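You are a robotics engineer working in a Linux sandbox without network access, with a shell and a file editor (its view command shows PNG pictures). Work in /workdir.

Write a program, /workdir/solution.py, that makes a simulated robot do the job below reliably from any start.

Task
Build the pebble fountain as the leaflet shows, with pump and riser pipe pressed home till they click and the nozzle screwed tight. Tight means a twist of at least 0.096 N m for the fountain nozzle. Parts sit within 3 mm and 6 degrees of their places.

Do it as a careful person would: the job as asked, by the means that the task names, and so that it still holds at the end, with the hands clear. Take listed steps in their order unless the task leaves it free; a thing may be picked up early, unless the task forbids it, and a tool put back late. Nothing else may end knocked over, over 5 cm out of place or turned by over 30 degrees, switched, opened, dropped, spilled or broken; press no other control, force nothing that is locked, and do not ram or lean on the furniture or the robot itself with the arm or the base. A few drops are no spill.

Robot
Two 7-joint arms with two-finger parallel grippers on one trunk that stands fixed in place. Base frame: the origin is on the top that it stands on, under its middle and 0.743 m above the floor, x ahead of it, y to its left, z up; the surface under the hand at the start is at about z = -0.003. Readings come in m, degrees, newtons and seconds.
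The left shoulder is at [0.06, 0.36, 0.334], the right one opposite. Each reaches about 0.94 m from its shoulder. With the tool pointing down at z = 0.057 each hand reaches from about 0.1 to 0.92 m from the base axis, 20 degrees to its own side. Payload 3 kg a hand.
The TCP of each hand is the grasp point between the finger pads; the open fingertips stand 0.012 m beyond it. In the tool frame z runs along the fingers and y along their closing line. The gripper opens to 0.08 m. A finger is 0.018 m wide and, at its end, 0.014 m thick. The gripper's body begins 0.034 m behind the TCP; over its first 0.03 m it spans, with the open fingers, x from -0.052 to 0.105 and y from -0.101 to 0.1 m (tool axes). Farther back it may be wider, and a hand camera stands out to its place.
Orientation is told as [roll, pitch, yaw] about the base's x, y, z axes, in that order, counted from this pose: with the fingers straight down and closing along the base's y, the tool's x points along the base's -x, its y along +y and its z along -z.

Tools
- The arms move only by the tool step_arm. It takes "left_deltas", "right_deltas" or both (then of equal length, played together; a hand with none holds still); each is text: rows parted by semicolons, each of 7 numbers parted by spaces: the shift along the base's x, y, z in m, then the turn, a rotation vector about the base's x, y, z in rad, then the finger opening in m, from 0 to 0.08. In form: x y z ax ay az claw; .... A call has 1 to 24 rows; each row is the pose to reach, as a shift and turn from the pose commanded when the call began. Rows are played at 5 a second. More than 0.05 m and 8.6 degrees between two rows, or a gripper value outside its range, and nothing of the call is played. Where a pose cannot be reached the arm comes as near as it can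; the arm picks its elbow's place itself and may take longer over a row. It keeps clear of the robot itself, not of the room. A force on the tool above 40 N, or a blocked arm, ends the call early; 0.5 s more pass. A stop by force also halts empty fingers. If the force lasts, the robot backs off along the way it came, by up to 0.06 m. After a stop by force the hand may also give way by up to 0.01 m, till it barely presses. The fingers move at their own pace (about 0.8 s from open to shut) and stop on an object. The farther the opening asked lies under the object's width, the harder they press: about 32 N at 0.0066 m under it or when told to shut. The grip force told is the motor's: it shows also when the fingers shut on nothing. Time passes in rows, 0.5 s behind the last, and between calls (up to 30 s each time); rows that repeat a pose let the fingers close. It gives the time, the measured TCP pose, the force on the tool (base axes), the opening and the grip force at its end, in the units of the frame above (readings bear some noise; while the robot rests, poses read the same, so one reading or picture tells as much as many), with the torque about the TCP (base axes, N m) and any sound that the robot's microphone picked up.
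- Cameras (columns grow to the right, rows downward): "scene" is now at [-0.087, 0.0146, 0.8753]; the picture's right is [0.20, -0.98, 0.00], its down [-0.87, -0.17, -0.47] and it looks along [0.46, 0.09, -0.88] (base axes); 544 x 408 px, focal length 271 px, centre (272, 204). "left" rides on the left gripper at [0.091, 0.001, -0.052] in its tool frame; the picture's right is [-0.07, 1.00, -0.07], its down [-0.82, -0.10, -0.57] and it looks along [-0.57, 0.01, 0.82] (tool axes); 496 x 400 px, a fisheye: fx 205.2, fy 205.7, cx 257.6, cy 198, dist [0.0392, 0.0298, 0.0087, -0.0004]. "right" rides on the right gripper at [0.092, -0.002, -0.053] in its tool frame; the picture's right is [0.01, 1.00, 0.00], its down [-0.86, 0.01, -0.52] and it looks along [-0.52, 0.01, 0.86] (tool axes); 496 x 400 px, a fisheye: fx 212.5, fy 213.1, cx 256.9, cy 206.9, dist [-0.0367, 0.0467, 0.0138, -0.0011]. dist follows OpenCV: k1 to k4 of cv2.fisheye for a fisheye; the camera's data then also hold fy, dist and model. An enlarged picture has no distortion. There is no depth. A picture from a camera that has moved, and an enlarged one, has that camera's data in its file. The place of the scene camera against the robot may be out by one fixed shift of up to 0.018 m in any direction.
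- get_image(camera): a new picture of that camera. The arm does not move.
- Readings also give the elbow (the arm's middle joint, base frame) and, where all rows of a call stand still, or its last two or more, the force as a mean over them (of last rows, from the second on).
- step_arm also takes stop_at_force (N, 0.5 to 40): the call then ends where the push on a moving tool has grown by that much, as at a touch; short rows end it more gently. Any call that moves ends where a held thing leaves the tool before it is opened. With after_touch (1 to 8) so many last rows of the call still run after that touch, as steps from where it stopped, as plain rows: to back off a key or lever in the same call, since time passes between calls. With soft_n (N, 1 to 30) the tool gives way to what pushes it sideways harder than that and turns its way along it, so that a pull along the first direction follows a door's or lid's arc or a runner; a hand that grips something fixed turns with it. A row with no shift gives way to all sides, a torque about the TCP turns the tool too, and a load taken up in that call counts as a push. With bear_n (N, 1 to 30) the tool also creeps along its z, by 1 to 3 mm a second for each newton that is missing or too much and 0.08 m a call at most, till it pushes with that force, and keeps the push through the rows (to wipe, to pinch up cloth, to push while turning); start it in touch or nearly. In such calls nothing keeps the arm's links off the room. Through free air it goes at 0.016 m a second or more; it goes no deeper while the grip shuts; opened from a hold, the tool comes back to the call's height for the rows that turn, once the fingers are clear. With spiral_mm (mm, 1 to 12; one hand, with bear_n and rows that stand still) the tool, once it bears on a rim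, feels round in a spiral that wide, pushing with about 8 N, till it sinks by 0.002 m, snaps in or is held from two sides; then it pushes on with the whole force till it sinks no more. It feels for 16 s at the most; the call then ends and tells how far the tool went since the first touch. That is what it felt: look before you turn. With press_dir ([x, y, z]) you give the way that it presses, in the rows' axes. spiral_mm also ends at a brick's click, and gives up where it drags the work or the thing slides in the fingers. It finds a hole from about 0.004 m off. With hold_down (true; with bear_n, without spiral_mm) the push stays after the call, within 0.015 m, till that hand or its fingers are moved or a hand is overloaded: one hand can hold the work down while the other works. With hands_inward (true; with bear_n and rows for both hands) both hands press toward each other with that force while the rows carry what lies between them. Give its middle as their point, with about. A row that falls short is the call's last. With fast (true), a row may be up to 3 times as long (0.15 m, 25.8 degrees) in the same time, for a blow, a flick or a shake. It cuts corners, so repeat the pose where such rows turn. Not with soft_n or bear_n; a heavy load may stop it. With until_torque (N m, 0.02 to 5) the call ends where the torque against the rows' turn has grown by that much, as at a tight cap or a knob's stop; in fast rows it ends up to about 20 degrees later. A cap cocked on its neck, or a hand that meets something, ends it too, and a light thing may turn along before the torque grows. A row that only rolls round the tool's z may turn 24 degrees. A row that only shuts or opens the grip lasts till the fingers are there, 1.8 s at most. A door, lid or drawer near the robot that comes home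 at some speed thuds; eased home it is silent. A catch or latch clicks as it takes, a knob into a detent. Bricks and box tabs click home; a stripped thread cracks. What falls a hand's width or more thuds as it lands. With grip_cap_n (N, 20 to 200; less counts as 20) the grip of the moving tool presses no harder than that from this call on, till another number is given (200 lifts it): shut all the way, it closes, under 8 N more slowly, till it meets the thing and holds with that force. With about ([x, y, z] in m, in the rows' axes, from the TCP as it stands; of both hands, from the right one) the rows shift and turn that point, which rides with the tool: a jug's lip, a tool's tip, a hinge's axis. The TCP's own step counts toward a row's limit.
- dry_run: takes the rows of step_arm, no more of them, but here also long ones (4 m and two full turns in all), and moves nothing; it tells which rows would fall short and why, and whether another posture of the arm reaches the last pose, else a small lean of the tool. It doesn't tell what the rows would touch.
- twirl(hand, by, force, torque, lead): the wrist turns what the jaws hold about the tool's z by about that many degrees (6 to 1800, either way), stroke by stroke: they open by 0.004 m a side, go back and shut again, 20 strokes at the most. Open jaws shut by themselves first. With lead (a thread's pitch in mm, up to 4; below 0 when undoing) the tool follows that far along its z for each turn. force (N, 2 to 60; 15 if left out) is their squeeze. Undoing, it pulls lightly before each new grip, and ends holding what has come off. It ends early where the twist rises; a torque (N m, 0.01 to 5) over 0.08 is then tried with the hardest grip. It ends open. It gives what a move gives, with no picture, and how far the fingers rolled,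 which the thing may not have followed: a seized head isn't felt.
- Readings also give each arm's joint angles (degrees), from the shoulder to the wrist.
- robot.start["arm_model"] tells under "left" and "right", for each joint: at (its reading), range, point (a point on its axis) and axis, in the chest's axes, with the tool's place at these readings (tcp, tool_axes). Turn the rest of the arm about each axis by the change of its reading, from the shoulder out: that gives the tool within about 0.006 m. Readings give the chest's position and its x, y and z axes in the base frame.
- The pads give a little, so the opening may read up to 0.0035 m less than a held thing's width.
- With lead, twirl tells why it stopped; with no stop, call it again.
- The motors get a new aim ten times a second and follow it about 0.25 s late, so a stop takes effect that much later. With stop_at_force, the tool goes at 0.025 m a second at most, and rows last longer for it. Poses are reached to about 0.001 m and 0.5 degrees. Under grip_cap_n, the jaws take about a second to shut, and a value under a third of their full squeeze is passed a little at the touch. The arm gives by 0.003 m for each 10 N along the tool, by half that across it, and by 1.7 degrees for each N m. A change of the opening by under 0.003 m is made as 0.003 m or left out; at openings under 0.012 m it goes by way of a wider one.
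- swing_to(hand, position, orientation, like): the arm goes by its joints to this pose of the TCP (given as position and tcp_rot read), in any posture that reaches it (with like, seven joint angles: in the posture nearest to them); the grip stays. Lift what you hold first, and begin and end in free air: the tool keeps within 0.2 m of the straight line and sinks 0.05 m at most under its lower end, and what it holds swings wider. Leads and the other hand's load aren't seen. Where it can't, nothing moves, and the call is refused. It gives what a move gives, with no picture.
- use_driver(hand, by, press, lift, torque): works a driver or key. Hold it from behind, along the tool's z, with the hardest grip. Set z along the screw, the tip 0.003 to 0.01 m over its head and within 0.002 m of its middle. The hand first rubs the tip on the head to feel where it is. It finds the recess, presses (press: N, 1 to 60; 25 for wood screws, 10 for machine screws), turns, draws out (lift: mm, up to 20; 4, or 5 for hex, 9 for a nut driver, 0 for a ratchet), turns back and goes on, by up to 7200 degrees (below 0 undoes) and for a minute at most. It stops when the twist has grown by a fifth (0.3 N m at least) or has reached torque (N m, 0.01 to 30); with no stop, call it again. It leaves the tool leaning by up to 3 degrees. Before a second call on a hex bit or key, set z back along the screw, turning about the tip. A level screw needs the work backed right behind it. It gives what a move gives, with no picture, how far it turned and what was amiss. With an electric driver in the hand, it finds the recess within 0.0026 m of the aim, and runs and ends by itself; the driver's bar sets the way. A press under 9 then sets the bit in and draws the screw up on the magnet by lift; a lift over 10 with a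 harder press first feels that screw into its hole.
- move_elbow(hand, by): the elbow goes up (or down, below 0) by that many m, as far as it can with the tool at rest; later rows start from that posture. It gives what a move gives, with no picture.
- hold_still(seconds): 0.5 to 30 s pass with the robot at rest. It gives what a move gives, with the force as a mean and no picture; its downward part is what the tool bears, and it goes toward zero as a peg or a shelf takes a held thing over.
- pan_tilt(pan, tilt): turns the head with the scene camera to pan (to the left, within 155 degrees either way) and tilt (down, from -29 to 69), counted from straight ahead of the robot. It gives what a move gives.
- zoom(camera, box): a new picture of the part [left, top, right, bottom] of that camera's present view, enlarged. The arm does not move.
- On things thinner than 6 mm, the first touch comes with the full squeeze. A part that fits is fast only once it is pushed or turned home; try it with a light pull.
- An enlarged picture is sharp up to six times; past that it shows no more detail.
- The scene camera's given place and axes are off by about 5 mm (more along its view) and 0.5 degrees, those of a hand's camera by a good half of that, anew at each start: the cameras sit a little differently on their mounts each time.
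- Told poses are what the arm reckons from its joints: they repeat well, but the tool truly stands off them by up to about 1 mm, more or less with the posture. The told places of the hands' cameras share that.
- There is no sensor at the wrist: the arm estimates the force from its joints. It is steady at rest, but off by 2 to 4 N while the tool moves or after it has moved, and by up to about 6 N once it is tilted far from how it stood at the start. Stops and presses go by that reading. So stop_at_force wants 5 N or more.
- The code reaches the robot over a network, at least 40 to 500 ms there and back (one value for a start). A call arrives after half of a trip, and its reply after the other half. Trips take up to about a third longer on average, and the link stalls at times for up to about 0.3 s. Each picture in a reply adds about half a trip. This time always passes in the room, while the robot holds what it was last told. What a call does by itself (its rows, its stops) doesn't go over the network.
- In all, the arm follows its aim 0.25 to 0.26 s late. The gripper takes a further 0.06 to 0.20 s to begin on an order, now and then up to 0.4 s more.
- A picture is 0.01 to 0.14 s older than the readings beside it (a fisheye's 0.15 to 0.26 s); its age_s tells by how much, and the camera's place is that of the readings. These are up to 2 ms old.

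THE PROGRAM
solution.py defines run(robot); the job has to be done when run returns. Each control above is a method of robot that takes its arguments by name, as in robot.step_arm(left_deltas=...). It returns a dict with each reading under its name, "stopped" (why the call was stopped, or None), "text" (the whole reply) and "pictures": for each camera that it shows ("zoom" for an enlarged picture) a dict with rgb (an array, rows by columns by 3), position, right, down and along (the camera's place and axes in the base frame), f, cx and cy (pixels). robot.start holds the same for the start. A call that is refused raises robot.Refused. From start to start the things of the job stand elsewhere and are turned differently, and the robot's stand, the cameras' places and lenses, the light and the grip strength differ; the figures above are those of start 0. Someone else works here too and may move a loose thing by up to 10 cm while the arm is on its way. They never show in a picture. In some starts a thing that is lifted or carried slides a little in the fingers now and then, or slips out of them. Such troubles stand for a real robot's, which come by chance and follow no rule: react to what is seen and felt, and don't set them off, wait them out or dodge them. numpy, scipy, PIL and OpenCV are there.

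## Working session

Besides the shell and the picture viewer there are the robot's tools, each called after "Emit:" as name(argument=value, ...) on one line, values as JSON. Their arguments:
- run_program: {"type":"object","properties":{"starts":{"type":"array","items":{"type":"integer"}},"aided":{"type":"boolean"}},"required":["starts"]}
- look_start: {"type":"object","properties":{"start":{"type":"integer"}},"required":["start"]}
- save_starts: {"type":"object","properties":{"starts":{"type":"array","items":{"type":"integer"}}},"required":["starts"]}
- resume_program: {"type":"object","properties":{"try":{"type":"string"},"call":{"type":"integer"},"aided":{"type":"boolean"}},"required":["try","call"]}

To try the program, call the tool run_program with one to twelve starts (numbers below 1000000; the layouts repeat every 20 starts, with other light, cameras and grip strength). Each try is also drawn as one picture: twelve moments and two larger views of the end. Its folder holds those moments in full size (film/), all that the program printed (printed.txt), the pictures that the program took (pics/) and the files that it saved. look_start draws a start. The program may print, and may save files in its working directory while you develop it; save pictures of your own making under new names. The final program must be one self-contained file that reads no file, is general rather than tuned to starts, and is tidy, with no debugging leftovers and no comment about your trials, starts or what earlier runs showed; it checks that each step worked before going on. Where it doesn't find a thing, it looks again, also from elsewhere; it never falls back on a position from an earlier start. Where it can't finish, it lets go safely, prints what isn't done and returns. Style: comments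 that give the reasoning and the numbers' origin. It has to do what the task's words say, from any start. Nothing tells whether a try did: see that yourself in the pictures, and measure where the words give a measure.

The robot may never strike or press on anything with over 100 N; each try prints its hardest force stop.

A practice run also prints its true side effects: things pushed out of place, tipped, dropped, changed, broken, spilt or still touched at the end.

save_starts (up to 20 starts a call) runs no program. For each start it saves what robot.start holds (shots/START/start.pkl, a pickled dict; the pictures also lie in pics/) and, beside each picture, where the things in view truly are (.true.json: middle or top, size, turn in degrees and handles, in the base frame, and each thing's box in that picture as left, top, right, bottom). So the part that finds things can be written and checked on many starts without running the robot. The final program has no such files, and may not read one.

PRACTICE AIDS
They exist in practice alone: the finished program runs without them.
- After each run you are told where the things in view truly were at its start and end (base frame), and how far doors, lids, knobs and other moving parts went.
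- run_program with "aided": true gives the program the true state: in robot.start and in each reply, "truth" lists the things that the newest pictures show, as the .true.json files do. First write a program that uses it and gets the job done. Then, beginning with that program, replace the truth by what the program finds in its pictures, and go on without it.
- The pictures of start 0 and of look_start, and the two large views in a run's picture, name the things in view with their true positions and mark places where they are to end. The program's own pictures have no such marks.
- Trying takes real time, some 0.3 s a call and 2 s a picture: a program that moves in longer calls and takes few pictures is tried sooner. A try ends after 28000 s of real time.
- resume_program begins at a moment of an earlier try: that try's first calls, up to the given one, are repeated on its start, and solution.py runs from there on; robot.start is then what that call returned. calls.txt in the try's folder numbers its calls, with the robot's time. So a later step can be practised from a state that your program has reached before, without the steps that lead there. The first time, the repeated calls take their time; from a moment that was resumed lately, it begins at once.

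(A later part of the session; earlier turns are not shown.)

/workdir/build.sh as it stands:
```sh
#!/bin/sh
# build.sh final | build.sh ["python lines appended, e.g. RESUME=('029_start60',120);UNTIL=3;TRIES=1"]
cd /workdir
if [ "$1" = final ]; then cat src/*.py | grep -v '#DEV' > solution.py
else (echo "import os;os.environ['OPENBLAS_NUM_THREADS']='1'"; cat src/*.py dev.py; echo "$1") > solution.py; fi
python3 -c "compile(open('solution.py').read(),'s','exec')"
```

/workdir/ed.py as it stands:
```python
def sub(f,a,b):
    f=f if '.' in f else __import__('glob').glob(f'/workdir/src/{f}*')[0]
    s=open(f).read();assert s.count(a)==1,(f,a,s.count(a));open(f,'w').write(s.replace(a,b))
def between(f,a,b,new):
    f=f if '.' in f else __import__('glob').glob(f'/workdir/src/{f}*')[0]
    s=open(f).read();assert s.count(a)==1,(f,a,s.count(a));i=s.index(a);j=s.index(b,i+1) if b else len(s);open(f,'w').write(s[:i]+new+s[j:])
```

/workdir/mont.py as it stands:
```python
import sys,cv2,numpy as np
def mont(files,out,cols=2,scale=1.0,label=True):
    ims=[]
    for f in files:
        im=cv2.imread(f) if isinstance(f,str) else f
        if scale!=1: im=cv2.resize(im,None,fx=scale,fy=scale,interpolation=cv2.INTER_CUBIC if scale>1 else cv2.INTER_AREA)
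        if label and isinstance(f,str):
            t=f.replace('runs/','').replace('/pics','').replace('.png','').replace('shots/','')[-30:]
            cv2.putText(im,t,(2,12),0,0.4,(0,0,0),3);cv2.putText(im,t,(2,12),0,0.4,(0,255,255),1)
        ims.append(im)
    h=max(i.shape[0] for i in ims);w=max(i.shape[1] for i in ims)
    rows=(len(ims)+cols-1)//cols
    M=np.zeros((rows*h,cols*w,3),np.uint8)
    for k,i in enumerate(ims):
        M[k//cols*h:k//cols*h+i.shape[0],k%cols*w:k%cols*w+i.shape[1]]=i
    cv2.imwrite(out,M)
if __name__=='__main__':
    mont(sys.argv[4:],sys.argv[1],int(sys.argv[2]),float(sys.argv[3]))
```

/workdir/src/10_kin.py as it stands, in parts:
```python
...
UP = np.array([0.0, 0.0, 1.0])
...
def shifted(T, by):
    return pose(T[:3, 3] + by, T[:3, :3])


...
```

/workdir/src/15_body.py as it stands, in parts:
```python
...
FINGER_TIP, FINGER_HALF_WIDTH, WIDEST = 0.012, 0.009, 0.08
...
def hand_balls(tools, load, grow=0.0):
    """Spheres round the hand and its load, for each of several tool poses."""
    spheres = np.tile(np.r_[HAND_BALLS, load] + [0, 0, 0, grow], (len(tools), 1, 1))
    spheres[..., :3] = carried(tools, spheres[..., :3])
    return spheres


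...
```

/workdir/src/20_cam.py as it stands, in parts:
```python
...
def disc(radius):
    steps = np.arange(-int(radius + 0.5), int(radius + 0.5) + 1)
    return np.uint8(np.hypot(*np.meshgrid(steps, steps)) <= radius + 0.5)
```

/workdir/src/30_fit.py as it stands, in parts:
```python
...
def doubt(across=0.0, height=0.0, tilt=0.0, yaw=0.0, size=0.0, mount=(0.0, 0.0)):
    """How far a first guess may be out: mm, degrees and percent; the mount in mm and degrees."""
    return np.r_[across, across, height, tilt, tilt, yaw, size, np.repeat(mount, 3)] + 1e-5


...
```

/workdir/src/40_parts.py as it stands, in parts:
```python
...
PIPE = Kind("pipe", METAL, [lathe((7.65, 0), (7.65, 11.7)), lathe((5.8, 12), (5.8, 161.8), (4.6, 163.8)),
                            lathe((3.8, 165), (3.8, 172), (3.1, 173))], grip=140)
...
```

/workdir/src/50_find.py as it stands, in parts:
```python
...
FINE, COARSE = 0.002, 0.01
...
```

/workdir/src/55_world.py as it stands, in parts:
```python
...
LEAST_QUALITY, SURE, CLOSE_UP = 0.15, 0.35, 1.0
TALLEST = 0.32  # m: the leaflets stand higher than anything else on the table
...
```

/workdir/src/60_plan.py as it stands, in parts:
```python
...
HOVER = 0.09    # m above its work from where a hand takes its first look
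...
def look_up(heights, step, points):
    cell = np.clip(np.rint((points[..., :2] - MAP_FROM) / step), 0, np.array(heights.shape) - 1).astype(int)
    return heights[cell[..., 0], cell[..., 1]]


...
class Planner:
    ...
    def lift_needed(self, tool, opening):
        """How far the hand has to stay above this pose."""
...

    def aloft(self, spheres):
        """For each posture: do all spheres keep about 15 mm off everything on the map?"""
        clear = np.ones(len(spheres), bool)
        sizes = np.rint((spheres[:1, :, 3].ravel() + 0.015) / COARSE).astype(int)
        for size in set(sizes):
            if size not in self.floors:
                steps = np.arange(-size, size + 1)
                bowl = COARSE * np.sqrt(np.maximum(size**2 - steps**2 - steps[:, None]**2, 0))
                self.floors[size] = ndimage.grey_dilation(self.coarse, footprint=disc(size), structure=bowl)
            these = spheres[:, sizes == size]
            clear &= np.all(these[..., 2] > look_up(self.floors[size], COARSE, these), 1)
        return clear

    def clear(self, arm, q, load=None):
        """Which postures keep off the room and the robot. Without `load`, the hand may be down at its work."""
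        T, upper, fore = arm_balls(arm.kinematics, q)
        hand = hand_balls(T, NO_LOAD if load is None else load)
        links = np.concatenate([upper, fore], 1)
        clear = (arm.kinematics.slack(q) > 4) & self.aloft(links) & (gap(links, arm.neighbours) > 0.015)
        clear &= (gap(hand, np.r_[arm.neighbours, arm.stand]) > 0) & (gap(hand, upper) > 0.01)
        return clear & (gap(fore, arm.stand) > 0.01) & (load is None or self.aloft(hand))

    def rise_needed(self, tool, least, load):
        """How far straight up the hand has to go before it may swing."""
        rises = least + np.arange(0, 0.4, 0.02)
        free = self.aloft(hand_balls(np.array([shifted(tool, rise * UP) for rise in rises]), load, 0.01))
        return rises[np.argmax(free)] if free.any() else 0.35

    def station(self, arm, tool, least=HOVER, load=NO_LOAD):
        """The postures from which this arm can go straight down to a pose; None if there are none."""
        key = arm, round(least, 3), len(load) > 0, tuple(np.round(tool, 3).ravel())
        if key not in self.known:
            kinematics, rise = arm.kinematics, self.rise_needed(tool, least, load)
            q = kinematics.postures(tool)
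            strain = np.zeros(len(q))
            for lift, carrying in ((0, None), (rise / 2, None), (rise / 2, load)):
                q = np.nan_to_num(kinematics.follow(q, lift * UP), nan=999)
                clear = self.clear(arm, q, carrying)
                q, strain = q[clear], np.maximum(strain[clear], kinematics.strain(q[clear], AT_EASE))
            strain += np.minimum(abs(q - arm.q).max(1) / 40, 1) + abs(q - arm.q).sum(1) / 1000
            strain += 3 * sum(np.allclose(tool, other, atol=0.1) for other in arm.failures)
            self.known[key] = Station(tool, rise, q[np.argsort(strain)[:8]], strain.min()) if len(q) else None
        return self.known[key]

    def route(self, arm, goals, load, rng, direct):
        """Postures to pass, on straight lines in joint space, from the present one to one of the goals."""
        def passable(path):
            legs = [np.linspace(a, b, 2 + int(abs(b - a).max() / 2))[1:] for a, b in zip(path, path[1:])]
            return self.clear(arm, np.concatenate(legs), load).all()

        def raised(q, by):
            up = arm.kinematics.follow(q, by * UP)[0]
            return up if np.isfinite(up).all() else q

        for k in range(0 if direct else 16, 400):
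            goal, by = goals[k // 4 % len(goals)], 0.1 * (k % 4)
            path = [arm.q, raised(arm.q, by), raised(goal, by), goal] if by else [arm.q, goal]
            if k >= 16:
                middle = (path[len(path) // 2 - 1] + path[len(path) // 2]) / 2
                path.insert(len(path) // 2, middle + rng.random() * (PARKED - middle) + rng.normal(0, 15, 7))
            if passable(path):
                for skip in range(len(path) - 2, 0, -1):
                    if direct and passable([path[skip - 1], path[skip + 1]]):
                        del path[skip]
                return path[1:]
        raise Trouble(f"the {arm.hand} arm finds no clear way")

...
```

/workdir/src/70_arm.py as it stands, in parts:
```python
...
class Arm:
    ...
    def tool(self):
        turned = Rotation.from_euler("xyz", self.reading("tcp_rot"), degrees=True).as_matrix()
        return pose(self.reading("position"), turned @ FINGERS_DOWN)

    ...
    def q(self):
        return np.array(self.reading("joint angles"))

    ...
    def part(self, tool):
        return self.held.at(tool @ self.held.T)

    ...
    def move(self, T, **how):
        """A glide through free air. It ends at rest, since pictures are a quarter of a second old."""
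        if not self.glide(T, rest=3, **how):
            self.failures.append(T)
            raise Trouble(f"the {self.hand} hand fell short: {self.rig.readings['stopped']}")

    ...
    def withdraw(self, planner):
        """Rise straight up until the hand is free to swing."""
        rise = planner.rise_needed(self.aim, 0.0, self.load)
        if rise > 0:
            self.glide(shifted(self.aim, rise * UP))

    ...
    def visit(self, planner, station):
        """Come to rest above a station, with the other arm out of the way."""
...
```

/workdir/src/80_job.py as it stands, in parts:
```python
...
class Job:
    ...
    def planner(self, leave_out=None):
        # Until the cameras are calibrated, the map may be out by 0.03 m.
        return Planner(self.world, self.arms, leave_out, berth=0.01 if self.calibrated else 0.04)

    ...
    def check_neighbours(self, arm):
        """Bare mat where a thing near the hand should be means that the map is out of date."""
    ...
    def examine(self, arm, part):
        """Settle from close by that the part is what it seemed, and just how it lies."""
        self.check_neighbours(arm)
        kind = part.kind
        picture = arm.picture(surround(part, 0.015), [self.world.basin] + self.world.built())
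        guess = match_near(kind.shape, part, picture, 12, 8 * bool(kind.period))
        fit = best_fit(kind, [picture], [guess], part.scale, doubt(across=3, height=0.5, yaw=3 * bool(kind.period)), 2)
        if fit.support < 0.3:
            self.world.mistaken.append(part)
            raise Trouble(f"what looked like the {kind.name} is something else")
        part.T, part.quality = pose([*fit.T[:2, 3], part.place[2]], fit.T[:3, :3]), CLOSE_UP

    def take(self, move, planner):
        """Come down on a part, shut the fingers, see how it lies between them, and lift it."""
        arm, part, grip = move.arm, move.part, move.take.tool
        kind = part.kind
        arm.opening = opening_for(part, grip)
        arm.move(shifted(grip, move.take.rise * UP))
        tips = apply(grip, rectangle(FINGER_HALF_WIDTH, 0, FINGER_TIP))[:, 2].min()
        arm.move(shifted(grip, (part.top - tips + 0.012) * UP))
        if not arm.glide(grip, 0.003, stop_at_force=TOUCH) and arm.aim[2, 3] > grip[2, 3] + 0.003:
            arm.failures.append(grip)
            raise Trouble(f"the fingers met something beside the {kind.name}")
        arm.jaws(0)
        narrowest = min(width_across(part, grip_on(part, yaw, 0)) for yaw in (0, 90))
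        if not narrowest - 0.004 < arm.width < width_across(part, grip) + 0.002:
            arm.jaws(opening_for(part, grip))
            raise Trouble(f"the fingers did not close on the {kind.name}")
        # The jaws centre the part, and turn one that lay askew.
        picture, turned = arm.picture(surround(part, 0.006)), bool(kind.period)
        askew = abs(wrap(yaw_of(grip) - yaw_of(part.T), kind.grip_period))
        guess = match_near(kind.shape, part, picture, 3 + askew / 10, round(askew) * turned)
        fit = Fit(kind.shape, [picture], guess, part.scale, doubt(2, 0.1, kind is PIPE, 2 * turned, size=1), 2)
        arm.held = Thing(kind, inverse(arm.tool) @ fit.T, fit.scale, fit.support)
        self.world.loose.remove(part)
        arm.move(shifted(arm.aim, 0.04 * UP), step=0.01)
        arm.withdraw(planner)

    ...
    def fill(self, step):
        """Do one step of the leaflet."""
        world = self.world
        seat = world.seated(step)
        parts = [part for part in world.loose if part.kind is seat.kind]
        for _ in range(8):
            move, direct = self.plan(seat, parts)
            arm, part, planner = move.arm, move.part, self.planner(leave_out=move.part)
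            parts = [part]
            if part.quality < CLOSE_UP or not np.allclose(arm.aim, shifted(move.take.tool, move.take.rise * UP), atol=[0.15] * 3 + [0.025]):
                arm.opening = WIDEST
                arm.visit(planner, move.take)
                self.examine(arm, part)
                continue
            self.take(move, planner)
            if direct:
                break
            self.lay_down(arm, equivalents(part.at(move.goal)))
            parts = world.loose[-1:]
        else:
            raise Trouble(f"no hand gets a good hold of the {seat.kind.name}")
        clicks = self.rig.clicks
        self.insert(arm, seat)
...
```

```bash
cd /workdir && grep -E "fit|==|  in |STOP|REFUSED|heard" runs/030_start60/log.txt | cut -c1-170
```

```text
  fit 00_001_calibrate pump sup 0.54 clo 0.39 seen 0.39 mv [ 1.56 -1.03  0.81  0.1   0.   -0.08] at [394.7 171.6 203.1] -120.0 sc 1.000
  fit 00_002_calibrate pump sup 0.89 clo 0.69 seen 0.96 mv [ 1.12  1.18 -4.13 -0.43  1.35 -0.09 -0.38  0.43] at [405.7 140.9  -4.1] -100.2 sc 1.000
  fit 00_003_calibrate pump sup 0.88 clo 0.61 seen 0.84 mv [ 0.03  0.77  0.67  0.39 -0.29  0.1  -0.19 -0.42] at [405.8 141.7  -3.5] -99.8 sc 0.997
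  fit 00_004_calibrate pump sup 0.55 clo 0.43 seen 0.28 mv [ 1.44  0.28 -1.62  0.04 -0.   -0.03] at [343.  149.8 211.3] -30.0 sc 1.000
  fit 00_005_calibrate pump sup 0.98 clo 0.77 seen 0.96 mv [-0.13  0.7  -3.06  0.04  0.97  0.1  -0.1   0.01] at [406.2 141.7  -3.1] -100.3 sc 0.998
  fit 00_006_calibrate pump sup 0.94 clo 0.69 seen 0.84 mv [-0.13 -0.16  0.54  0.07 -0.25 -0.   -0.03 -0.11] at [406.1 141.5  -2.5] -100.2 sc 0.995
== step 0 pump call 76
  fit 00_007_examine pump sup 0.92 clo 0.66 seen 1.00 mv [-0.96 -0.51 -1.26 -1.49] at [183.4 -41.5  -4.2] 51.2 sc 0.996
  fit 00_008_take pump sup 0.90 clo 0.57 seen 0.95 mv [-0.66 -0.66 -0.02  0.18 -1.44] at [184.2 -39.5  -3. ] 51.4 sc 0.982
  fit 00_009_check_hold pump sup 0.38 clo 0.28 seen 0.95 mv [ 0.09  0.08 -0.65] at [406.  141.7 109.3] 79.3 sc 0.982
  fit 00_010_check_hold pump sup 0.93 clo 0.74 seen 0.95 mv [ 0.33 -0.07 -4.25 -0.2  -0.15  0.17] at [406.2 141.6 105.1] 80.2 sc 0.982
  fit 00_011_measure_seat pump sup 0.87 clo 0.54 seen 0.91 mv [-0.11  0.91 -0.75  0.26] at [405.8 142.5  -3.7] -99.8 sc 0.996
  fit 00_012_measure_seat pump sup 0.86 clo 0.54 seen 0.91 mv [-0.11 -0.29 -0.75  0.26] at [405.8 142.5  -3.7] -99.8 sc 0.996
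98 158 glide<insert l [407.1 140.   43.3] F [-0.7, 0.9, 1.3] w 0.0343 STOP stopped in row 7 (left hand): the force on the tool changed by as much 
  in pump: left 6.8 short 0.0 depth 8.0 off [-0.11  0.91 -0.75] err [ 1.07 -0.06]
  fit 00_013_check_hold pump sup 0.96 clo 0.72 seen 0.94 mv [-0.52  0.45  0.02] at [406.6 143.2  75.2] 80.2 sc 0.982
  fit 00_014_check_hold pump sup 0.94 clo 0.75 seen 0.94 mv [-0.52  0.33 -0.02 -0.31  0.01  0.02] at [406.6 143.   75.1] 80.2 sc 0.982
  fit 00_015_measure_seat pump sup 0.66 clo 0.47 seen 0.90 mv [-0.1   0.54 -1.05  0.27] at [405.8 142.1  -4. ] -99.8 sc 0.996
  fit 00_016_measure_seat pump sup 0.66 clo 0.47 seen 0.90 mv [-0.1  -1.26 -1.05  0.28] at [405.8 142.1  -4. ] -99.8 sc 0.996
109 173 glide<insert l [406.4 139.   45.4] F [-1.8, 0.3, 1.6] w 0.0343 STOP stopped in row 4 (left hand): the force on the tool changed by as much 
  in pump: left 9.2 short 0.0 depth 8.0 off [-0.1   0.54 -1.05] err [-0.16 -0.2 ]
  fit 00_017_check_hold pump sup 0.52 clo 0.32 seen 0.95 mv [ 0.54  1.1  -0.35] at [406.  143.5  74.5] 79.9 sc 0.982
  fit 00_018_check_hold pump sup 0.93 clo 0.78 seen 0.95 mv [ 0.61 -0.18 -1.42 -0.32  0.05 -0.04] at [406.1 142.2  73. ] 80.2 sc 0.982
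  fit 00_019_measure_seat pump sup 0.76 clo 0.58 seen 0.88 mv [-0.28  1.03 -0.78  0.24] at [405.6 142.6  -3.8] -99.8 sc 0.996
  fit 00_020_measure_seat pump sup 0.76 clo 0.58 seen 0.88 mv [ 0.32 -0.77 -0.78  0.24] at [405.6 142.6  -3.8] -99.8 sc 0.996
120 188 glide<insert l [406.6 141.   40. ] F [-0.4, 0.0, 1.5] w 0.0343 STOP stopped in row 9 (left hand): the force on the tool changed by as much 
  in pump: left 2.2 short 0.0 depth 8.0 off [-0.28  1.03 -0.78] err [0.65 0.11]
121 191 press<press_home l [406.3 141.5  38.7] F [-4.8, 2.8, 17.2] w 0.0343  {'heard': 'snap'}
  fit 00_021_check_seated pump sup 0.67 clo 0.49 seen 1.00 mv [-0.56  1.46 -0.72  0.24] at [405.3 143.    6.6] -99.8 sc 0.996
== step 1 filter call 125
  fit 01_022_examine filter sup 1.00 clo 0.89 seen 1.00 mv [ 0.79 -0.9  -1.82  0.07] at [431.3 315.4  -4.8] 115.7 sc 0.996
  fit 01_023_take filter sup 1.00 clo 0.74 seen 0.94 mv [ 0.1  -0.21 -0.02  0.01 -1.52] at [429.6 316.7  -3. ] 115.7 sc 0.981
  fit 01_024_check_hold filter sup 1.00 clo 0.59 seen 0.92 mv [ 0.32 -0.34  0.27] at [412.6 178.  109.3] 80.4 sc 0.981
  fit 01_025_measure_seat filter sup 0.74 clo 0.45 seen 0.50 mv [-0.11  0.69 -0.77  0.4 ] at [405.8 142.3  -3.8] -99.6 sc 0.996
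  fit 01_026_measure_seat filter sup 0.74 clo 0.45 seen 0.50 mv [-0.11 -0.5  -0.77  0.4 ] at [405.8 142.3  -3.8] -99.6 sc 0.996
146 226 glide<insert l [412.6 177.   47.3] F [-0.4, 0.7, 1.8] w 0.0339 STOP stopped in row 4 (left hand): the force on the tool changed by as much 
  in filter: left 8.8 short 0.0 depth 8.0 off [-0.37  0.74 -0.77] err [ 0.07 -0.5 ]
  fit 01_027_check_hold filter sup 1.00 clo 0.60 seen 0.86 mv [-0.12 -0.38 -0.1 ] at [411.8 178.9  75.1] 80.3 sc 0.981
  fit 01_028_measure_seat filter sup 0.76 clo 0.47 seen 0.50 mv [-0.31  0.59 -0.84  0.45] at [405.6 142.2  -3.8] -99.6 sc 0.996
  fit 01_029_measure_seat filter sup 0.76 clo 0.47 seen 0.50 mv [ 0.29 -0.61 -0.84  0.45] at [405.6 142.2  -3.8] -99.6 sc 0.996
157 240 glide<insert l [412.4 177.5  47.2] F [0.2, 0.2, 2.7] w 0.0339 STOP stopped in row 5 (left hand): the force on the tool changed by as much 
  in filter: left 8.8 short 0.0 depth 8.0 off [-0.61  0.64 -0.84] err [-0.01 -0.29]
  fit 01_030_check_hold filter sup 1.00 clo 0.67 seen 0.86 mv [-0.08  0.21  0.02] at [411.6 179.7  75.3] 80.3 sc 0.981
  fit 01_031_measure_seat filter sup 0.64 clo 0.44 seen 0.50 mv [-0.11  0.78 -0.88  0.48] at [405.8 142.4  -3.9] -99.5 sc 0.996
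  fit 01_032_measure_seat filter sup 0.65 clo 0.44 seen 0.50 mv [-0.11 -1.02 -0.88  0.48] at [405.8 142.4  -3.9] -99.5 sc 0.996
  in filter: left 0.1 short 0.0 depth 8.0 off [-0.42  0.83 -0.88] err [0.31 0.04]
  fit 01_033_check_seated filter sup 0.67 clo 0.52 seen 1.00 mv [-0.07  1.1  -1.59  0.28] at [412.4 179.7   5.7] -99.7 sc 0.996
== step 2 filter call 172
  fit 02_034_examine filter sup 1.00 clo 0.80 seen 1.00 mv [ 0.02 -0.48 -0.14  2.38] at [246.6 255.   -3.1] 6.4 sc 0.996
  fit 02_035_take filter sup 1.00 clo 0.85 seen 0.73 mv [-0.16 -0.08 -0.   -0.02 -0.2 ] at [247.1 255.3  -3. ] 6.3 sc 0.994
  fit 02_036_check_hold filter sup 0.78 clo 0.56 seen 0.91 mv [-0.34 -0.93 -0.61] at [398.7 103.9 109.6] -100.8 sc 0.994
  fit 02_037_check_hold filter sup 0.98 clo 0.86 seen 0.86 mv [-0.44 -0.37 -0.41  0.64  0.23  0.02] at [398.6 104.4 109.2] -100.1 sc 0.994
  fit 02_038_measure_seat filter sup 0.65 clo 0.45 seen 0.49 mv [ 0.38 -0.44 -0.08  0.05] at [406.3 141.1  -3.1] -100.0 sc 0.996
  fit 02_039_measure_seat filter sup 0.64 clo 0.45 seen 0.49 mv [-0.23  0.14 -0.06  0.06] at [406.3 141.1  -3.1] -100.0 sc 0.996
  in filter: left -0.4 short 0.0 depth 8.0 off [ 0.41 -0.47 -0.06] err [0.12 0.14]
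  fit 02_040_check_seated filter sup 0.92 clo 0.60 seen 1.00 mv [ 0.46 -0.35 -0.24 -0.03] at [399.8 104.2   7. ] -100.1 sc 0.996
== step 3 pipe call 199
  fit 03_041_examine pipe sup 0.57 clo 0.40 seen 1.00 mv [-0.77 -0.14  0.33] at [595.  545.9   6.9] -0.0 sc 0.996
  fit 03_042_examine pipe sup 0.59 clo 0.33 seen 1.00 mv [ 0.2  -0.81 -0.2 ] at [595.2 545.1   6.4] -0.0 sc 0.996
  fit 03_043_take pipe sup 0.74 clo 0.53 seen 0.98 mv [-0.06  0.17 -0.    0.32  0.1  -0.74] at [595.5 545.8   6.6] 0.0 sc 0.989
  fit 03_044_check_hold pipe sup 0.82 clo 0.59 seen 0.98 mv [-1.08 -0.67 -0.11  0.29] at [405.3 140.6 109.2] -129.9 sc 0.989
  fit 03_045_check_hold pipe sup 0.80 clo 0.61 seen 0.98 mv [-0.85 -1.27 -1.56  0.2   0.42] at [405.6 140.  107.6] -129.9 sc 0.989
  fit 03_046_measure_seat pipe sup 0.77 clo 0.46 seen 0.93 mv [-0.74 -0.25 -1.01] at [405.2 141.3   6.3] -100.0 sc 0.996
  fit 03_047_measure_seat pipe sup 0.77 clo 0.46 seen 0.93 mv [ 0.46 -0.85 -1.01] at [405.2 141.3   6.3] -100.0 sc 0.996
227 353 glide<insert l [405.3 144.  188.4] F [-1.2, -0.8, 0.8] w 0.0113 STOP stopped in row 11 (left hand): the force on the tool changed by as muc 
  in pipe: left 0.7 short 0.0 depth 10.0 off [-0.74 -0.25 -1.01] err [-0.01  0.24]
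229 359 press<press_home l [406.7 142.8 187.1] F [-7.9, 2.3, 30.0] w 0.0113  {'heard': 'snap'}
  fit 03_048_check_seated pipe sup 0.80 clo 0.57 seen 1.00 mv [-0.07 -0.92 -2.87] at [405.8 140.7  33. ] -100.0 sc 0.996
== step 4 deck call 233
  fit 04_049_examine deck sup 0.79 clo 0.56 seen 0.88 mv [ 0.41  0.55 -0.32  0.01] at [293.  474.   -3.3] 157.7 sc 0.996
  fit 04_050_take deck sup 0.82 clo 0.56 seen 0.77 mv [-0.13  0.17 -0.    0.03 -0.46] at [292.6 472.9  -3. ] 157.8 sc 0.992
  fit 04_051_check_hold deck sup 0.72 clo 0.50 seen 0.77 mv [-0.23 -0.43  0.13] at [405.4 141.1 277.6] 79.9 sc 0.992
  fit 04_052_measure_seat deck sup 0.82 clo 0.51 seen 1.00 mv [ 0.06  1.3  -0.43] at [406.  142.9  35.4] -100.0 sc 0.996
  fit 04_053_measure_seat deck sup 0.83 clo 0.51 seen 1.00 mv [ 0.06  0.1  -0.43] at [406.  142.9  35.4] -100.0 sc 0.996
  in deck: left 53.6 short 53.6 depth 158.7 off [ 0.06  1.3  -0.43] err [-0.06 -0.05]
  fit 04_054_check_seated deck sup 0.85 clo 0.56 seen 0.66 mv [0.01 2.26 1.76 0.2 ] at [405.9 143.8  51.3] -99.8 sc 0.996
== step 5 grey pebble call 261
  fit 05_055_examine grey pebble sup 0.85 clo 0.70 seen 1.00 mv [0.64 0.42 0.26 0.72] at [ 363.5 -140.7   -2.7] 148.7 sc 0.996
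  fit 05_056_examine grey pebble sup 0.61 clo 0.50 seen 1.00 mv [ 0.65  0.4   0.17 -2.47] at [ 363.5 -140.8   -2.8] -34.5 sc 0.996
  fit 05_057_take grey pebble sup 0.77 clo 0.53 seen 0.76 mv [-0.29  0.2  -0.    0.12 -0.4 ] at [ 364.1 -139.6   -3. ] 148.8 sc 0.992
  fit 05_058_check_hold grey pebble sup 0.70 clo 0.40 seen 0.79 mv [-0.51  0.32  0.33] at [405.5 141.9 258.4] -99.8 sc 0.992
  fit 05_059_check_hold grey pebble sup 0.72 clo 0.60 seen 0.79 mv [-0.35  0.16 -0.69 -1.21  0.14  0.08] at [405.6 141.7 257.7] -100.0 sc 0.992
  fit 05_060_measure_seat grey pebble sup 0.88 clo 0.55 seen 1.00 mv [ 0.21  1.44 -0.85] at [406.1 143.   35. ] -100.0 sc 0.996
  fit 05_061_measure_seat grey pebble sup 0.88 clo 0.55 seen 1.00 mv [-0.39  0.24 -0.85] at [406.1 143.   35. ] -100.0 sc 0.996
  in grey pebble: left 37.7 short 37.8 depth 139.2 off [ 0.21  1.44 -0.85] err [0.06 0.  ]
  fit 05_062_check_seated grey pebble sup 0.82 clo 0.62 seen 0.64 mv [-0.13  0.39 -0.86 -0.7 ] at [405.8 142.   68.2] -100.7 sc 0.996
```

```bash
cd /workdir && cat > tmp/e.py <<'E'
from ed import *
sub('80',"doubt(2, 0.1, kind is PIPE, 2 * turned, size=1), 2)","doubt(2, 0.8, kind is PIPE, 2 * turned, size=0.4), 2)")
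E
PYTHONPATH=. python3 tmp/e.py; ./build.sh "RESUME=('030_start60',261);TRIES=1"; cat src/50_find.py | head -75; cat fm.py; cat ed.py
```

```text
# ---------------------------------------------------------------- finding things

# The stretch of table that is mapped (m): all that the hands can reach.
MAP_FROM, MAP_TO = np.array([-0.3, -1.1]), np.array([1.1, 1.1])
FINE, COARSE = 0.002, 0.01


def map_cells(step, z):
    x, y = (low + step * np.arange(round((high - low) / step)) for low, high in zip(MAP_FROM, MAP_TO))
    return np.stack(np.meshgrid(x, y, [z], indexing="ij"), -1)[:, :, 0]


def tones(picture):
    """For each pixel, in logarithms: green over red, green over blue, and lightness."""
    log = np.log(picture.smooth() + DARK_LEVEL)
    return np.dstack([log[..., 1] - log[..., 0], log[..., 1] - log[..., 2], log.mean(2)])


# How far the tones of a bare surface stray: shade changes its lightness far more than its hue.
MAT_SPREAD, WOOD_SPREAD = np.array([0.08, 0.12, 1.1]), np.array([0.1, 0.18, 0.3])


def mat_tone(picture, table):
    """The mat is the greenest of the common tones on the table ahead."""
    points = map_cells(0.02, table)[20:48, 30:80].reshape(-1, 3)
    found = picture.sample(picture.project(points[picture.shows(points)])[None], tones(picture))[0]
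    scaled = found / MAT_SPREAD
    common = cKDTree(scaled).query_ball_point(scaled, 0.5, return_length=True)
    return found[np.argmax(common * (common > common.max() / 4) * np.exp(10 * found[:, 0]))]


def against(pixels, tone, spread):
    """The pixels' tones less a surface's, which first settles on this picture, and where they match it."""
    off = pixels - tone
    for _ in range(2):
        near = off[::4, ::4][np.linalg.norm(off[::4, ::4] / spread, axis=2) < 1]
        if len(near) > 300:
            off -= np.median(near, 0)
    # Shade goes deeper than sheen goes bright.
    return off, np.linalg.norm(np.maximum(off * [1, 1, 1.5], -off) / spread, axis=2) < 1


class Thing:
    def __init__(self, kind, T, scale, quality=1.0):
        self.kind, self.T, self.scale, self.quality = kind, T, scale, quality

    @property
    def place(self):
        return self.T[:3, 3]

    @property
    def top(self):
        return max(solid[:, 2].max() for solid in self.solids())

    def at(self, T):
        return Thing(self.kind, T, self.scale, self.quality)

    def solids(self):
        return [apply(self.T, solid * self.scale / 1000) for solid in self.kind.solids]

    def boxes(self):
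        return [self.T @ box(*(self.scale * np.array([s.min(0), s.max(0)]).T)) for s in self.kind.solids]

    def footprint(self):
        return cv2.convexHull(np.float32(1000 * self.solids()[0][:, :2]))

    def overlaps(self, other):
        a, b = self.footprint(), other.footprint()
        return cv2.intersectConvexConvex(a, b)[0] > 0.2 * min(cv2.contourArea(a), cv2.contourArea(b))


def edge_image(picture, bare, blur):
    return np.dstack([np.log(picture.smooth(blur) + DARK_LEVEL) @ OPPONENT.T,
import sys,glob,cv2
from mont import mont
fs=sum((sorted(glob.glob(f'/workdir/runs/{a.split("/")[0]}*/f{a.split("/")[1]}*.jpg')) for a in sys.argv[1:]),[])
mont([cv2.imread(f) for f in fs],'/workdir/tmp/a.png',min(6,len(fs)),1);print(len(fs))
def sub(f,a,b):
    f=f if '.' in f else __import__('glob').glob(f'/workdir/src/{f}*')[0]
    s=open(f).read();assert s.count(a)==1,(f,a,s.count(a));open(f,'w').write(s.replace(a,b))
def between(f,a,b,new):
    f=f if '.' in f else __import__('glob').glob(f'/workdir/src/{f}*')[0]
    s=open(f).read();assert s.count(a)==1,(f,a,s.count(a));i=s.index(a);j=s.index(b,i+1) if b else len(s);open(f,'w').write(s[:i]+new+s[j:])
```

Emit:
resume_program(try="030_start60", call=261)

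```text
start 60: the program ran to its end; ended at 618 s after 110 calls; force stops 0; side effects: tf ring2 is still touched; picture: runs/031_start60/film.png
truly, at the start (base frame, m): fountain basin middle [0.407, 0.142, 0.028], turned -100.0 degrees; filter cartridge middle [0.433, 0.315, 0.014], turned -65.0 degrees; filter cartridge middle [0.247, 0.255, 0.014], turned 7.0 degrees; fountain deck middle [0.295, 0.474, 0.007], turned -22.0 degrees; candle cup middle [0.118, -0.174, 0.004], turned -132.0 degrees; tea light middle [0.478, -0.278, 0.005], turned -15.0 degrees; candle cup middle [0.297, -0.242, 0.004], turned 72.0 degrees; tea light middle [0.246, 0.032, 0.005], turned 12.0 degrees; grey pebble middle [0.361, -0.14, 0.006], turned 149.0 degrees; spacer ring middle [0.495, 0.598, 0.003], turned -51.0 degrees; red pebble middle [0.183, -0.261, 0.006], turned -8.0 degrees; spacer ring middle [0.652, 0.47, 0.003], turned 73.0 degrees; white pebble middle [0.506, -0.077, 0.006], turned 171.0 degrees; spacer ring middle [0.679, 0.259, 0.003], turned 88.0 degrees; black pebble middle [0.519, 0.063, 0.006], turned -14.0 degrees; spacer ring middle [0.287, 0.141, 0.003], turned -160.0 degrees
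truly, at the end (base frame, m): fountain basin middle [0.407, 0.142, 0.028], turned -100.0 degrees; fountain deck middle [0.407, 0.142, 0.059], turned -100.0 degrees; candle cup middle [0.118, -0.174, 0.004], turned -132.0 degrees; tea light middle [0.478, -0.278, 0.005], turned -15.0 degrees; candle cup middle [0.297, -0.242, 0.004], turned 72.0 degrees; tea light middle [0.246, 0.032, 0.005], turned 12.0 degrees; grey pebble middle [0.407, 0.14, 0.078], turned -101.0 degrees; spacer ring middle [0.495, 0.598, 0.003], turned -51.0 degrees; red pebble middle [0.407, 0.14, 0.107], turned -75.0 degrees; white pebble middle [0.506, -0.077, 0.006], turned 171.0 degrees; spacer ring middle [0.678, 0.261, 0.691], turned 88.0 degrees; black pebble middle [0.519, 0.063, 0.006], turned -14.0 degrees; spacer ring middle [0.287, 0.141, 0.003], turned -160.0 degrees; yellow pebble middle [0.379, -0.317, 0.005], turned 85.0 degrees; riser pipe middle [0.407, 0.142, 0.122], turned 164.0 degrees; fountain nozzle middle [0.535, 0.157, 0.009], turned 3.0 degrees
the left arm finds no clear way
 ~~~~~~~~~~~~~^^^^^^^^^^^^^^^^^^^^^^^^^^^^^^^^^^^^^^^^^^^^^^^^^^^^^^^^^^^^^^^^^^
  File "solution.py", line 1686, in lay_down
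    arm.visit(planner, station)
    ~~~~~~~~~^^^^^^^^^^^^^^^^^^
  File "solution.py", line 1441, in visit
    self.travel(planner, station.postures)
    ~~~~~~~~~~~^^^^^^^^^^^^^^^^^^^^^^^^^^^
  File "solution.py", line 1424, in travel
    for q in planner.route(self, goals, self.load, self.rig.random, direct=tries_left == 3):
             ~~~~~~~~~~~~~^^^^^^^^^^^^^^^^^^^^^^^^^^^^^^^^^^^^^^^^^^^^^^^^^^^^^^^^^^^^^^^^^
  File "solution.py", line 1230, in route
    raise Trouble(f"the {arm.hand} arm finds no clear way")
<run_path>.Trouble: the left arm finds no clear way

steps 8 calls 371 real 204 cpu 39
```

```bash
cd /workdir && grep -E "fit|==|  in |STOP|REFUSED|heard" runs/031_start60/log.txt | cut -c1-150 | sed -n '11,60p'; tail -14 runs/031_start60/log.txt | cut -c1-170; cat src/15_body.py
```

```text
== step 6 ring call 291
  fit 06_009_examine ring sup 0.68 clo 0.42 seen 1.00 mv [-0.59  0.46 -1.42] at [650.2 471.4  -4.4] -0.0 sc 0.996
  fit 06_010_take ring sup 0.93 clo 0.52 seen 0.89 mv [ 0.07 -0.31 -0.8  -0.24] at [649.1 471.7  -3.8] -0.0 sc 0.994
  fit 06_011_check_hold ring sup 0.62 clo 0.37 seen 0.89 mv [-0.27 -0.15] at [405.4 141.4 258.2] 4.9 sc 0.994
  fit 06_012_measure_seat ring sup 0.69 clo 0.42 seen 1.00 mv [-0.75  0.79 -2.21] at [405.2 142.4  33.7] -100.0 sc 0.996
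  fit 06_013_measure_seat ring sup 0.84 clo 0.51 seen 1.00 mv [ 0.12 -0.11 -1.03] at [405.4 142.7  34.8] -100.0 sc 0.996
  in ring: left 20.9 short 20.7 depth 122.2 off [-0.48  1.09 -1.03] err [-0.38  0.4 ]
  fit 06_014_check_seated ring sup 0.84 clo 0.52 seen 0.52 mv [-0.22  0.12 -1.63] at [405.7 141.7  84.3] -100.0 sc 0.996
== step 7 red pebble call 319
  fit 07_015_examine red pebble sup 0.79 clo 0.45 seen 1.00 mv [-0.11 -0.47  0.12 -0.03] at [ 180.2 -260.7   -2.9] -7.9 sc 0.996
  fit 07_016_examine red pebble sup 0.43 clo 0.19 seen 1.00 mv [-0.43 -0.5  -0.49 -3.12] at [ 179.9 -260.8   -3.5] 169.0 sc 0.996
  fit 07_017_take red pebble sup 0.76 clo 0.49 seen 0.82 mv [-0.22 -0.2  -0.46 -0.09 -0.13] at [ 179.4 -261.5   -3.4] -8.0 sc 0.995
  fit 07_018_check_hold red pebble sup 0.77 clo 0.55 seen 0.82 mv [0.04 0.01 0.01] at [406.1 141.2 258.1] -74.8 sc 0.995
  fit 07_019_measure_seat red pebble sup 0.82 clo 0.46 seen 1.00 mv [-0.62  1.26 -0.79] at [405.3 142.8  35.1] -100.0 sc 0.996
  fit 07_020_measure_seat red pebble sup 0.82 clo 0.46 seen 1.00 mv [-0.02  0.06 -0.79] at [405.3 142.8  35.1] -100.0 sc 0.996
  in red pebble: left 9.5 short 10.0 depth 110.7 off [-0.62  1.26 -0.79] err [-0.17 -0.2 ]
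  fit 07_021_check_seated red pebble sup 0.93 clo 0.64 seen 0.77 mv [-0.11  0.7   0.82  0.43] at [405.8 142.3  98.3] -74.6 sc 0.996
== step 8 ring call 346
  fit 08_022_examine ring sup 0.69 clo 0.41 seen 1.00 mv [-0.4   0.06 -2.11] at [678.5 260.   -5.1] 0.0 sc 0.996
  fit 08_023_examine ring sup 0.44 clo 0.31 seen 1.00 mv [ 0.11  0.37 -0.12] at [678.6 258.   -3.1] 0.0 sc 0.996
  fit 08_024_take ring sup 0.92 clo 0.52 seen 0.91 mv [-0.08 -0.09 -0.57 -0.17] at [679.1 260.6  -3.6] 0.0 sc 0.994
  fit 08_023_examine ring sup 0.44 clo 0.31 seen 1.00 mv [ 0.11  0.37 -0.12] at [678.6 258.   -3.1] 0.0 sc 0.996
359 578 glide<move<take l [677.2 255.2 362.9] F [-1.1, 0.0, 1.7] w 0.0289  
360 582 glide<move<take l [677.3 255.2  35.4] F [-1.8, 0.1, 1.4] w 0.0289  
361 584 glide<take l [676.9 254.8  13.2] F [-1.6, 0.4, 3.0] w 0.0289  
362 586 jaws<take l [676.9 254.9  13.3] F [-1.5, 0.7, 3.1] w 0.0203  
  fit 08_024_take ring sup 0.92 clo 0.52 seen 0.91 mv [-0.08 -0.09 -0.57 -0.17] at [679.1 260.6  -3.6] 0.0 sc 0.994
364 589 glide<move<take l [677.2 255.2  52.8] F [0.1, -1.1, 1.8] w 0.0203  
365 592 glide<withdraw<take l [676.8 255.4 403.5] F [-0.9, 0.7, 1.5] w 0.0203  
366 596 glide<withdraw<travel<visit l [676.4 255.3 695.8] F [-1.1, 0.1, 0.8] w 0.0203  {'left hand out of reach, approached as far as the arm can': 'row 12 (row 12: joint
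367 600 glide<withdraw<travel<visit l [676.4 256.2 696.9] F [-1.2, 0.2, 1.9] w 0.0203  {'left hand out of reach, approached as far as the arm can': 'row 1 (row 1: joint 1
368 604 glide<withdraw<travel<visit l [676.3 256.1 697.7] F [-0.8, 0.4, 1.4] w 0.0203  {'left hand out of reach, approached as far as the arm can': 'row 1 (row 1: joint 1
369 608 glide<withdraw<travel<visit l [675.3 256.3 698.7] F [0.0, 0.4, 0.8] w 0.0203  {'left hand out of reach, approached as far as the arm can': 'row 1 (row 1: joint 1 
370 613 glide<withdraw<travel<visit l [675.4 256.2 700. ] F [-1.2, 0.4, 1.4] w 0.0203  {'left hand out of reach, approached as far as the arm can': 'row 1 (row 1: joint 1
371 618 glide<withdraw<travel<visit l [674.9 257.1 701. ] F [-0.6, 1.4, 2.4] w 0.0203  {'left hand out of reach, approached as far as the arm can': 'row 1 (row 1: joint 1


# ---------------------------------------------------------------- the robot's body

def box(x, y, z, pitch=0.0):
    """A box from its spans in mm, pitched about its middle: the map from the cube [-1, 1]^3 to metres."""
    spans = np.array([x, y, z]) / 1000
    return pose(spans.mean(1), turn([0, 1, 0], pitch) * np.ptp(spans, axis=1) / 2)


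def skin(boxes, spacing):
    """Points on the faces of boxes, at most `spacing` apart."""
    found = []
    for B in boxes:
        counts = np.ceil(2 * np.linalg.norm(B[:3, :3], axis=0) / spacing).astype(int) + 1
        grid = np.stack(np.meshgrid(*(np.linspace(-1, 1, n) for n in counts)), -1).reshape(-1, 3)
        found.append(apply(B, grid[abs(grid).max(1) == 1]))
    return np.concatenate(found)


# The gripper in its tool frame: the data sheet's figures, refined on pictures of the hand.
PALM = [box((-22, 22), (-102, 102), (-50, -34)),
        box((-32, 32), (-104, 104), (-105, -50)),
        box((-45, 45), (-95, 95), (-145, -105)),        # wrist
        box((-53, -27), (-21, 21), (-81, -42)),         # housing opposite the camera
        box((22, 80), (-6, 6), (-91, -77), -24),        # camera stalk
        box((75, 100), (-14, 14), (-80, -45), -42)]     # camera
FINGER_TIP, FINGER_HALF_WIDTH, WIDEST = 0.012, 0.009, 0.08


def fingers(opening):
    inner = 500 * opening
    return [B for side in (1, -1) for B in (
        box((-9, 9), (side * inner, side * (inner + 14)), (-6, 12)),
        box((-10.5, 10.5), (side * (inner + 5), side * (inner + 27)), (-40, -6)))]


def balls(centres, radius):
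    """Spheres as rows of x, y, z and radius; `centres` lists arrays of equal shape."""
    centres = np.stack(centres, -2)
    return np.concatenate([centres, np.full(centres.shape[:-1] + (1,), radius)], -1)


HAND_BALLS = np.r_[balls([np.array([0, y, -0.07]) for y in np.linspace(-0.075, 0.075, 5)], 0.042),
                   balls([np.array([0, y, -0.125]) for y in (-0.05, 0, 0.05)], 0.048),
                   balls([np.array([x, 0, -0.065]) for x in (-0.035, 0.055, 0.087)], 0.025),
                   balls([np.array([0, y, -0.015]) for y in (-0.035, 0.035)], 0.02)]
# The post that carries the head: its foot, the plate on it and the pole, which leans back.
POST_BALLS = np.r_[balls([np.array([0, 0, z]) for z in (0.01, 0.04)], 0.052),
                   balls([np.array([x, 0, 0.09]) for x in (-0.06, -0.015, 0.03)], 0.034),
                   balls(list(np.linspace([0, 0, 0.12], [-0.17, 0, 0.85], 20)), 0.03),
                   balls([np.array([-0.12, 0, 0.88])], 0.1)]
# Circles (x, y, radius) round the flat plates on which the arms and the post stand.
ROBOT_FEET = ((0.02, 0.36, 0.22), (0.02, -0.36, 0.22), (-0.02, 0, 0.13))


def stand_balls(shoulder):
    """The part of an arm that never moves, from the table up to the shoulder."""
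    return np.r_[shoulder[:2], 0, 0] + np.array([
        [-0.005, 0, 0.02, 0.085], [-0.07, 0, 0.03, 0.1], [0, 0, 0.09, 0.07], [0, 0, 0.15, 0.065],
        [0, 0, 0.21, 0.065], [0, 0, 0.27, 0.075]])


def arm_balls(kinematics, q):
    """For postures q: the tool poses, and spheres round the upper arm and the forearm."""
    T, points, axes = kinematics.forward(q)
    p, a = np.swapaxes(points, 0, 1), np.swapaxes(axes, 0, 1)
    back = a[4] * np.sign(np.sum(a[4] * (p[3] - p[4]), 1, keepdims=True))
    upper = [balls([p[1] + s * a[1] for s in (-0.06, 0.06)], 0.068),
             balls([p[1] + s * (p[2] - p[1]) for s in (0.25, 0.45, 0.65, 0.85)], 0.067)]
    fore = [balls([p[3] + s * a[3] for s in (-0.05, 0.05)] + [p[4] + s * back for s in (0.2, 0.26, 0.32)], 0.062),
            balls([p[4] + s * back + t * a[5] for s in (0, 0.07, 0.14) for t in (-0.075, 0.075)], 0.05),
            balls([p[4]] + [p[6] - s * T[:, :3, 2] for s in (0.02, 0.07, 0.12)], 0.052)]
    return T, np.concatenate(upper, 1), np.concatenate(fore, 1)


def hand_balls(tools, load, grow=0.0):
    """Spheres round the hand and its load, for each of several tool poses."""
    spheres = np.tile(np.r_[HAND_BALLS, load] + [0, 0, 0, grow], (len(tools), 1, 1))
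    spheres[..., :3] = carried(tools, spheres[..., :3])
    return spheres


def carried(tools, points):
    """Tool-frame points under each of several tool poses."""
    return points @ transposed(tools[:, :3, :3]) + tools[:, None, :3, 3]


def gap(these, those):
    """The least distance between two sets of spheres, for each posture."""
    a, b = these[..., :3], those[..., :3]
    squared = np.sum(a * a, -1)[..., :, None] + np.sum(b * b, -1)[..., None, :] - 2 * a @ transposed(b)
    return (np.sqrt(abs(squared)) - these[..., :, None, 3] - those[..., None, :, 3]).min((-1, -2))


def cubes(spheres):
    """Boxes that hide about as much as the spheres do."""
    return [pose(ball[:3], 0.85 * ball[3] * np.eye(3)) for ball in spheres]
```

View /workdir/runs/031_start60/film.png

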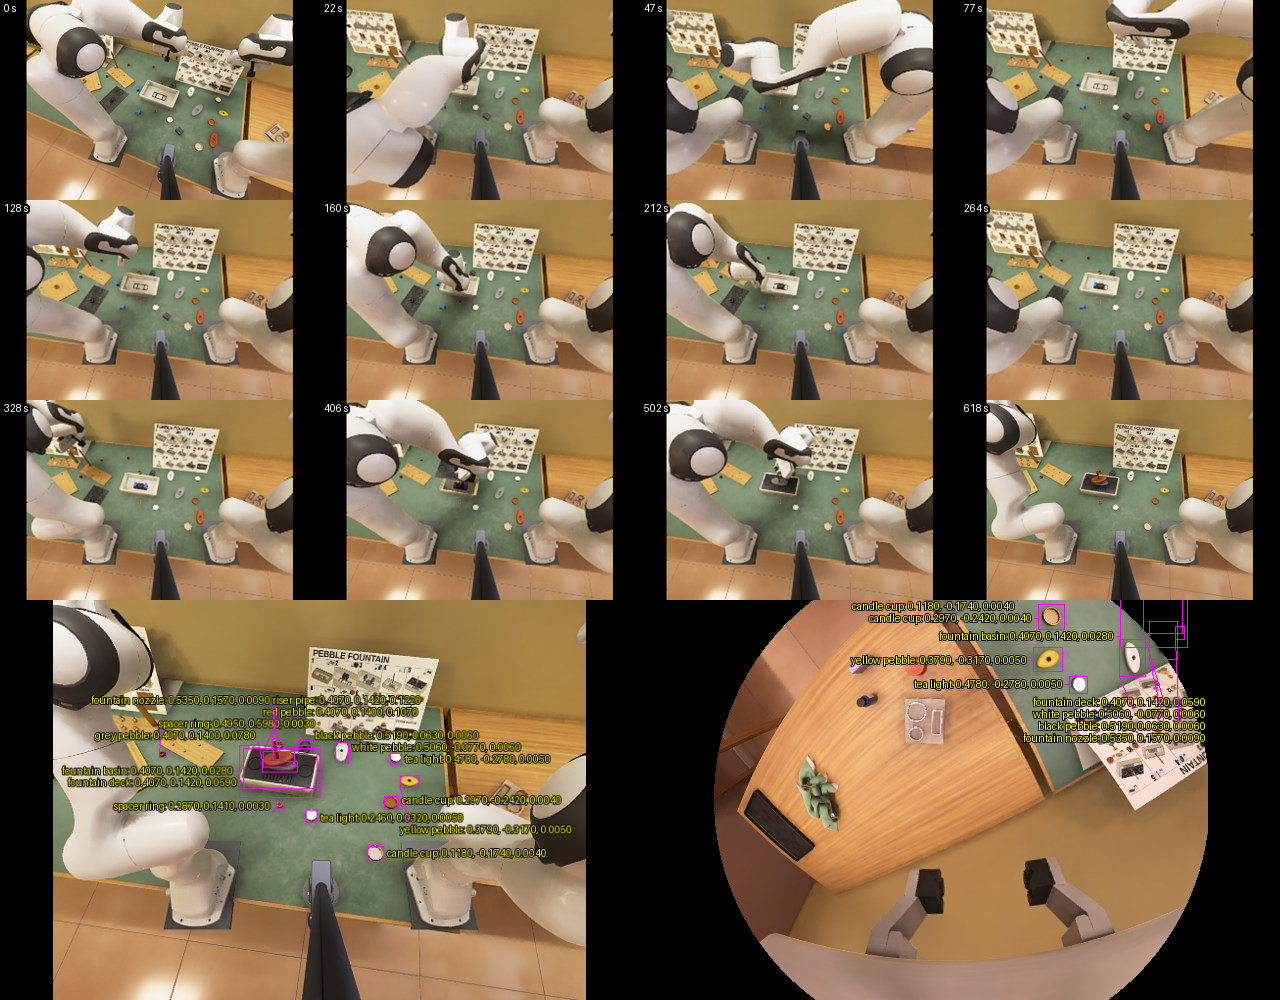

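```bash
cd /workdir && cat > tmp/e.py <<'E'
from ed import *
between('60',"    def aloft(self, spheres):","    def clear(self",'''    def sunk(self, spheres):
        """How far each sphere of each posture would have to rise to keep about 15 mm off all on the map."""
        depths = -spheres[..., 2]
        sizes = np.rint((spheres[:1, :, 3].ravel() + 0.015) / COARSE).astype(int)
        for size in set(sizes):
            if size not in self.floors:
                steps = np.arange(-size, size + 1)
                bowl = COARSE * np.sqrt(np.maximum(size**2 - steps**2 - steps[:, None]**2, 0))
                self.floors[size] = ndimage.grey_dilation(self.coarse, footprint=disc(size), structure=bowl)
            depths[:, sizes == size] += look_up(self.floors[size], COARSE, spheres[:, sizes == size])
        return depths

    def aloft(self, spheres):
        return np.all(self.sunk(spheres) < 0, 1)

''')
between('60',"        rises = least + np.arange(0, 0.4, 0.02)","    def station(self",'''        spheres = hand_balls(tool[None], load, 0.01)
        over_all = self.world.table + TALLEST + spheres[..., 3] - spheres[..., 2]  # no height helps with the wall
        return max(least, np.minimum(self.sunk(spheres), over_all).max() + 0.005)

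''')
sub('60',"            return self.clear(arm, np.concatenate(legs), load).all()\n","            return self.clear(arm, np.concatenate(legs), load)[excused:].all()\n")
sub('60','''one of the goals."""
        def passable''','''one of the goals."""
        # An arm that already stands too near something gets 10 degrees to come clear.
        excused = 0 if self.clear(arm, arm.q[None], load)[0] else 5

        def passable''')
sub('70',"        if rise > 0:\n","        if rise > 0.005:\n")
between('80',"            if part.quality < CLOSE_UP or not np.allclose","            self.take(move, planner)",'''            if part.quality < CLOSE_UP or not np.allclose(arm.aim[:2], move.take.tool[:2], atol=[0.15] * 3 + [0.025]):
                arm.opening = WIDEST
                arm.visit(planner, move.take)
                self.check_neighbours(arm)
                arm.move(shifted(move.take.tool, max(HOVER, planner.lift_needed(move.take.tool, WIDEST) + 0.02) * UP))
                self.examine(arm, part)
                continue
''')
sub('80','''        self.check_neighbours(arm)
        kind = part.kind
''','''        kind = part.kind
''')
E
PYTHONPATH=. python3 tmp/e.py; ./build.sh "RESUME=('031_start60',346);TRIES=1"; head -3 runs/031_start60/calls.txt | cut -c1-150;  wc -l runs/031_start60/calls.txt; cat > lg.sh <<'E'
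#!/bin/sh
# lg.sh RUN [from-step [to-step]] : compact log
f=$(ls -d /workdir/runs/$1*)/log.txt
awk -v a=${2:-0} -v b=${3:-99} '/^== step/{s=$3} s>=a && s<=b' $f | grep -E "^  fit|==|  in |STOP|REFUSED|heard|rolled|^!!" | sed -e 's/stopped in row//; s/(.* hand): the force on the tool changed.*//; s/ seen / sn /; s/^  fit [0-9]*_//' | cut -c1-${W:-140}
E
chmod +x lg.sh
```

```text
1 1.4 s step_arm
2 2.7 s step_arm
3 5.3 s swing_to
371 runs/031_start60/calls.txt
```

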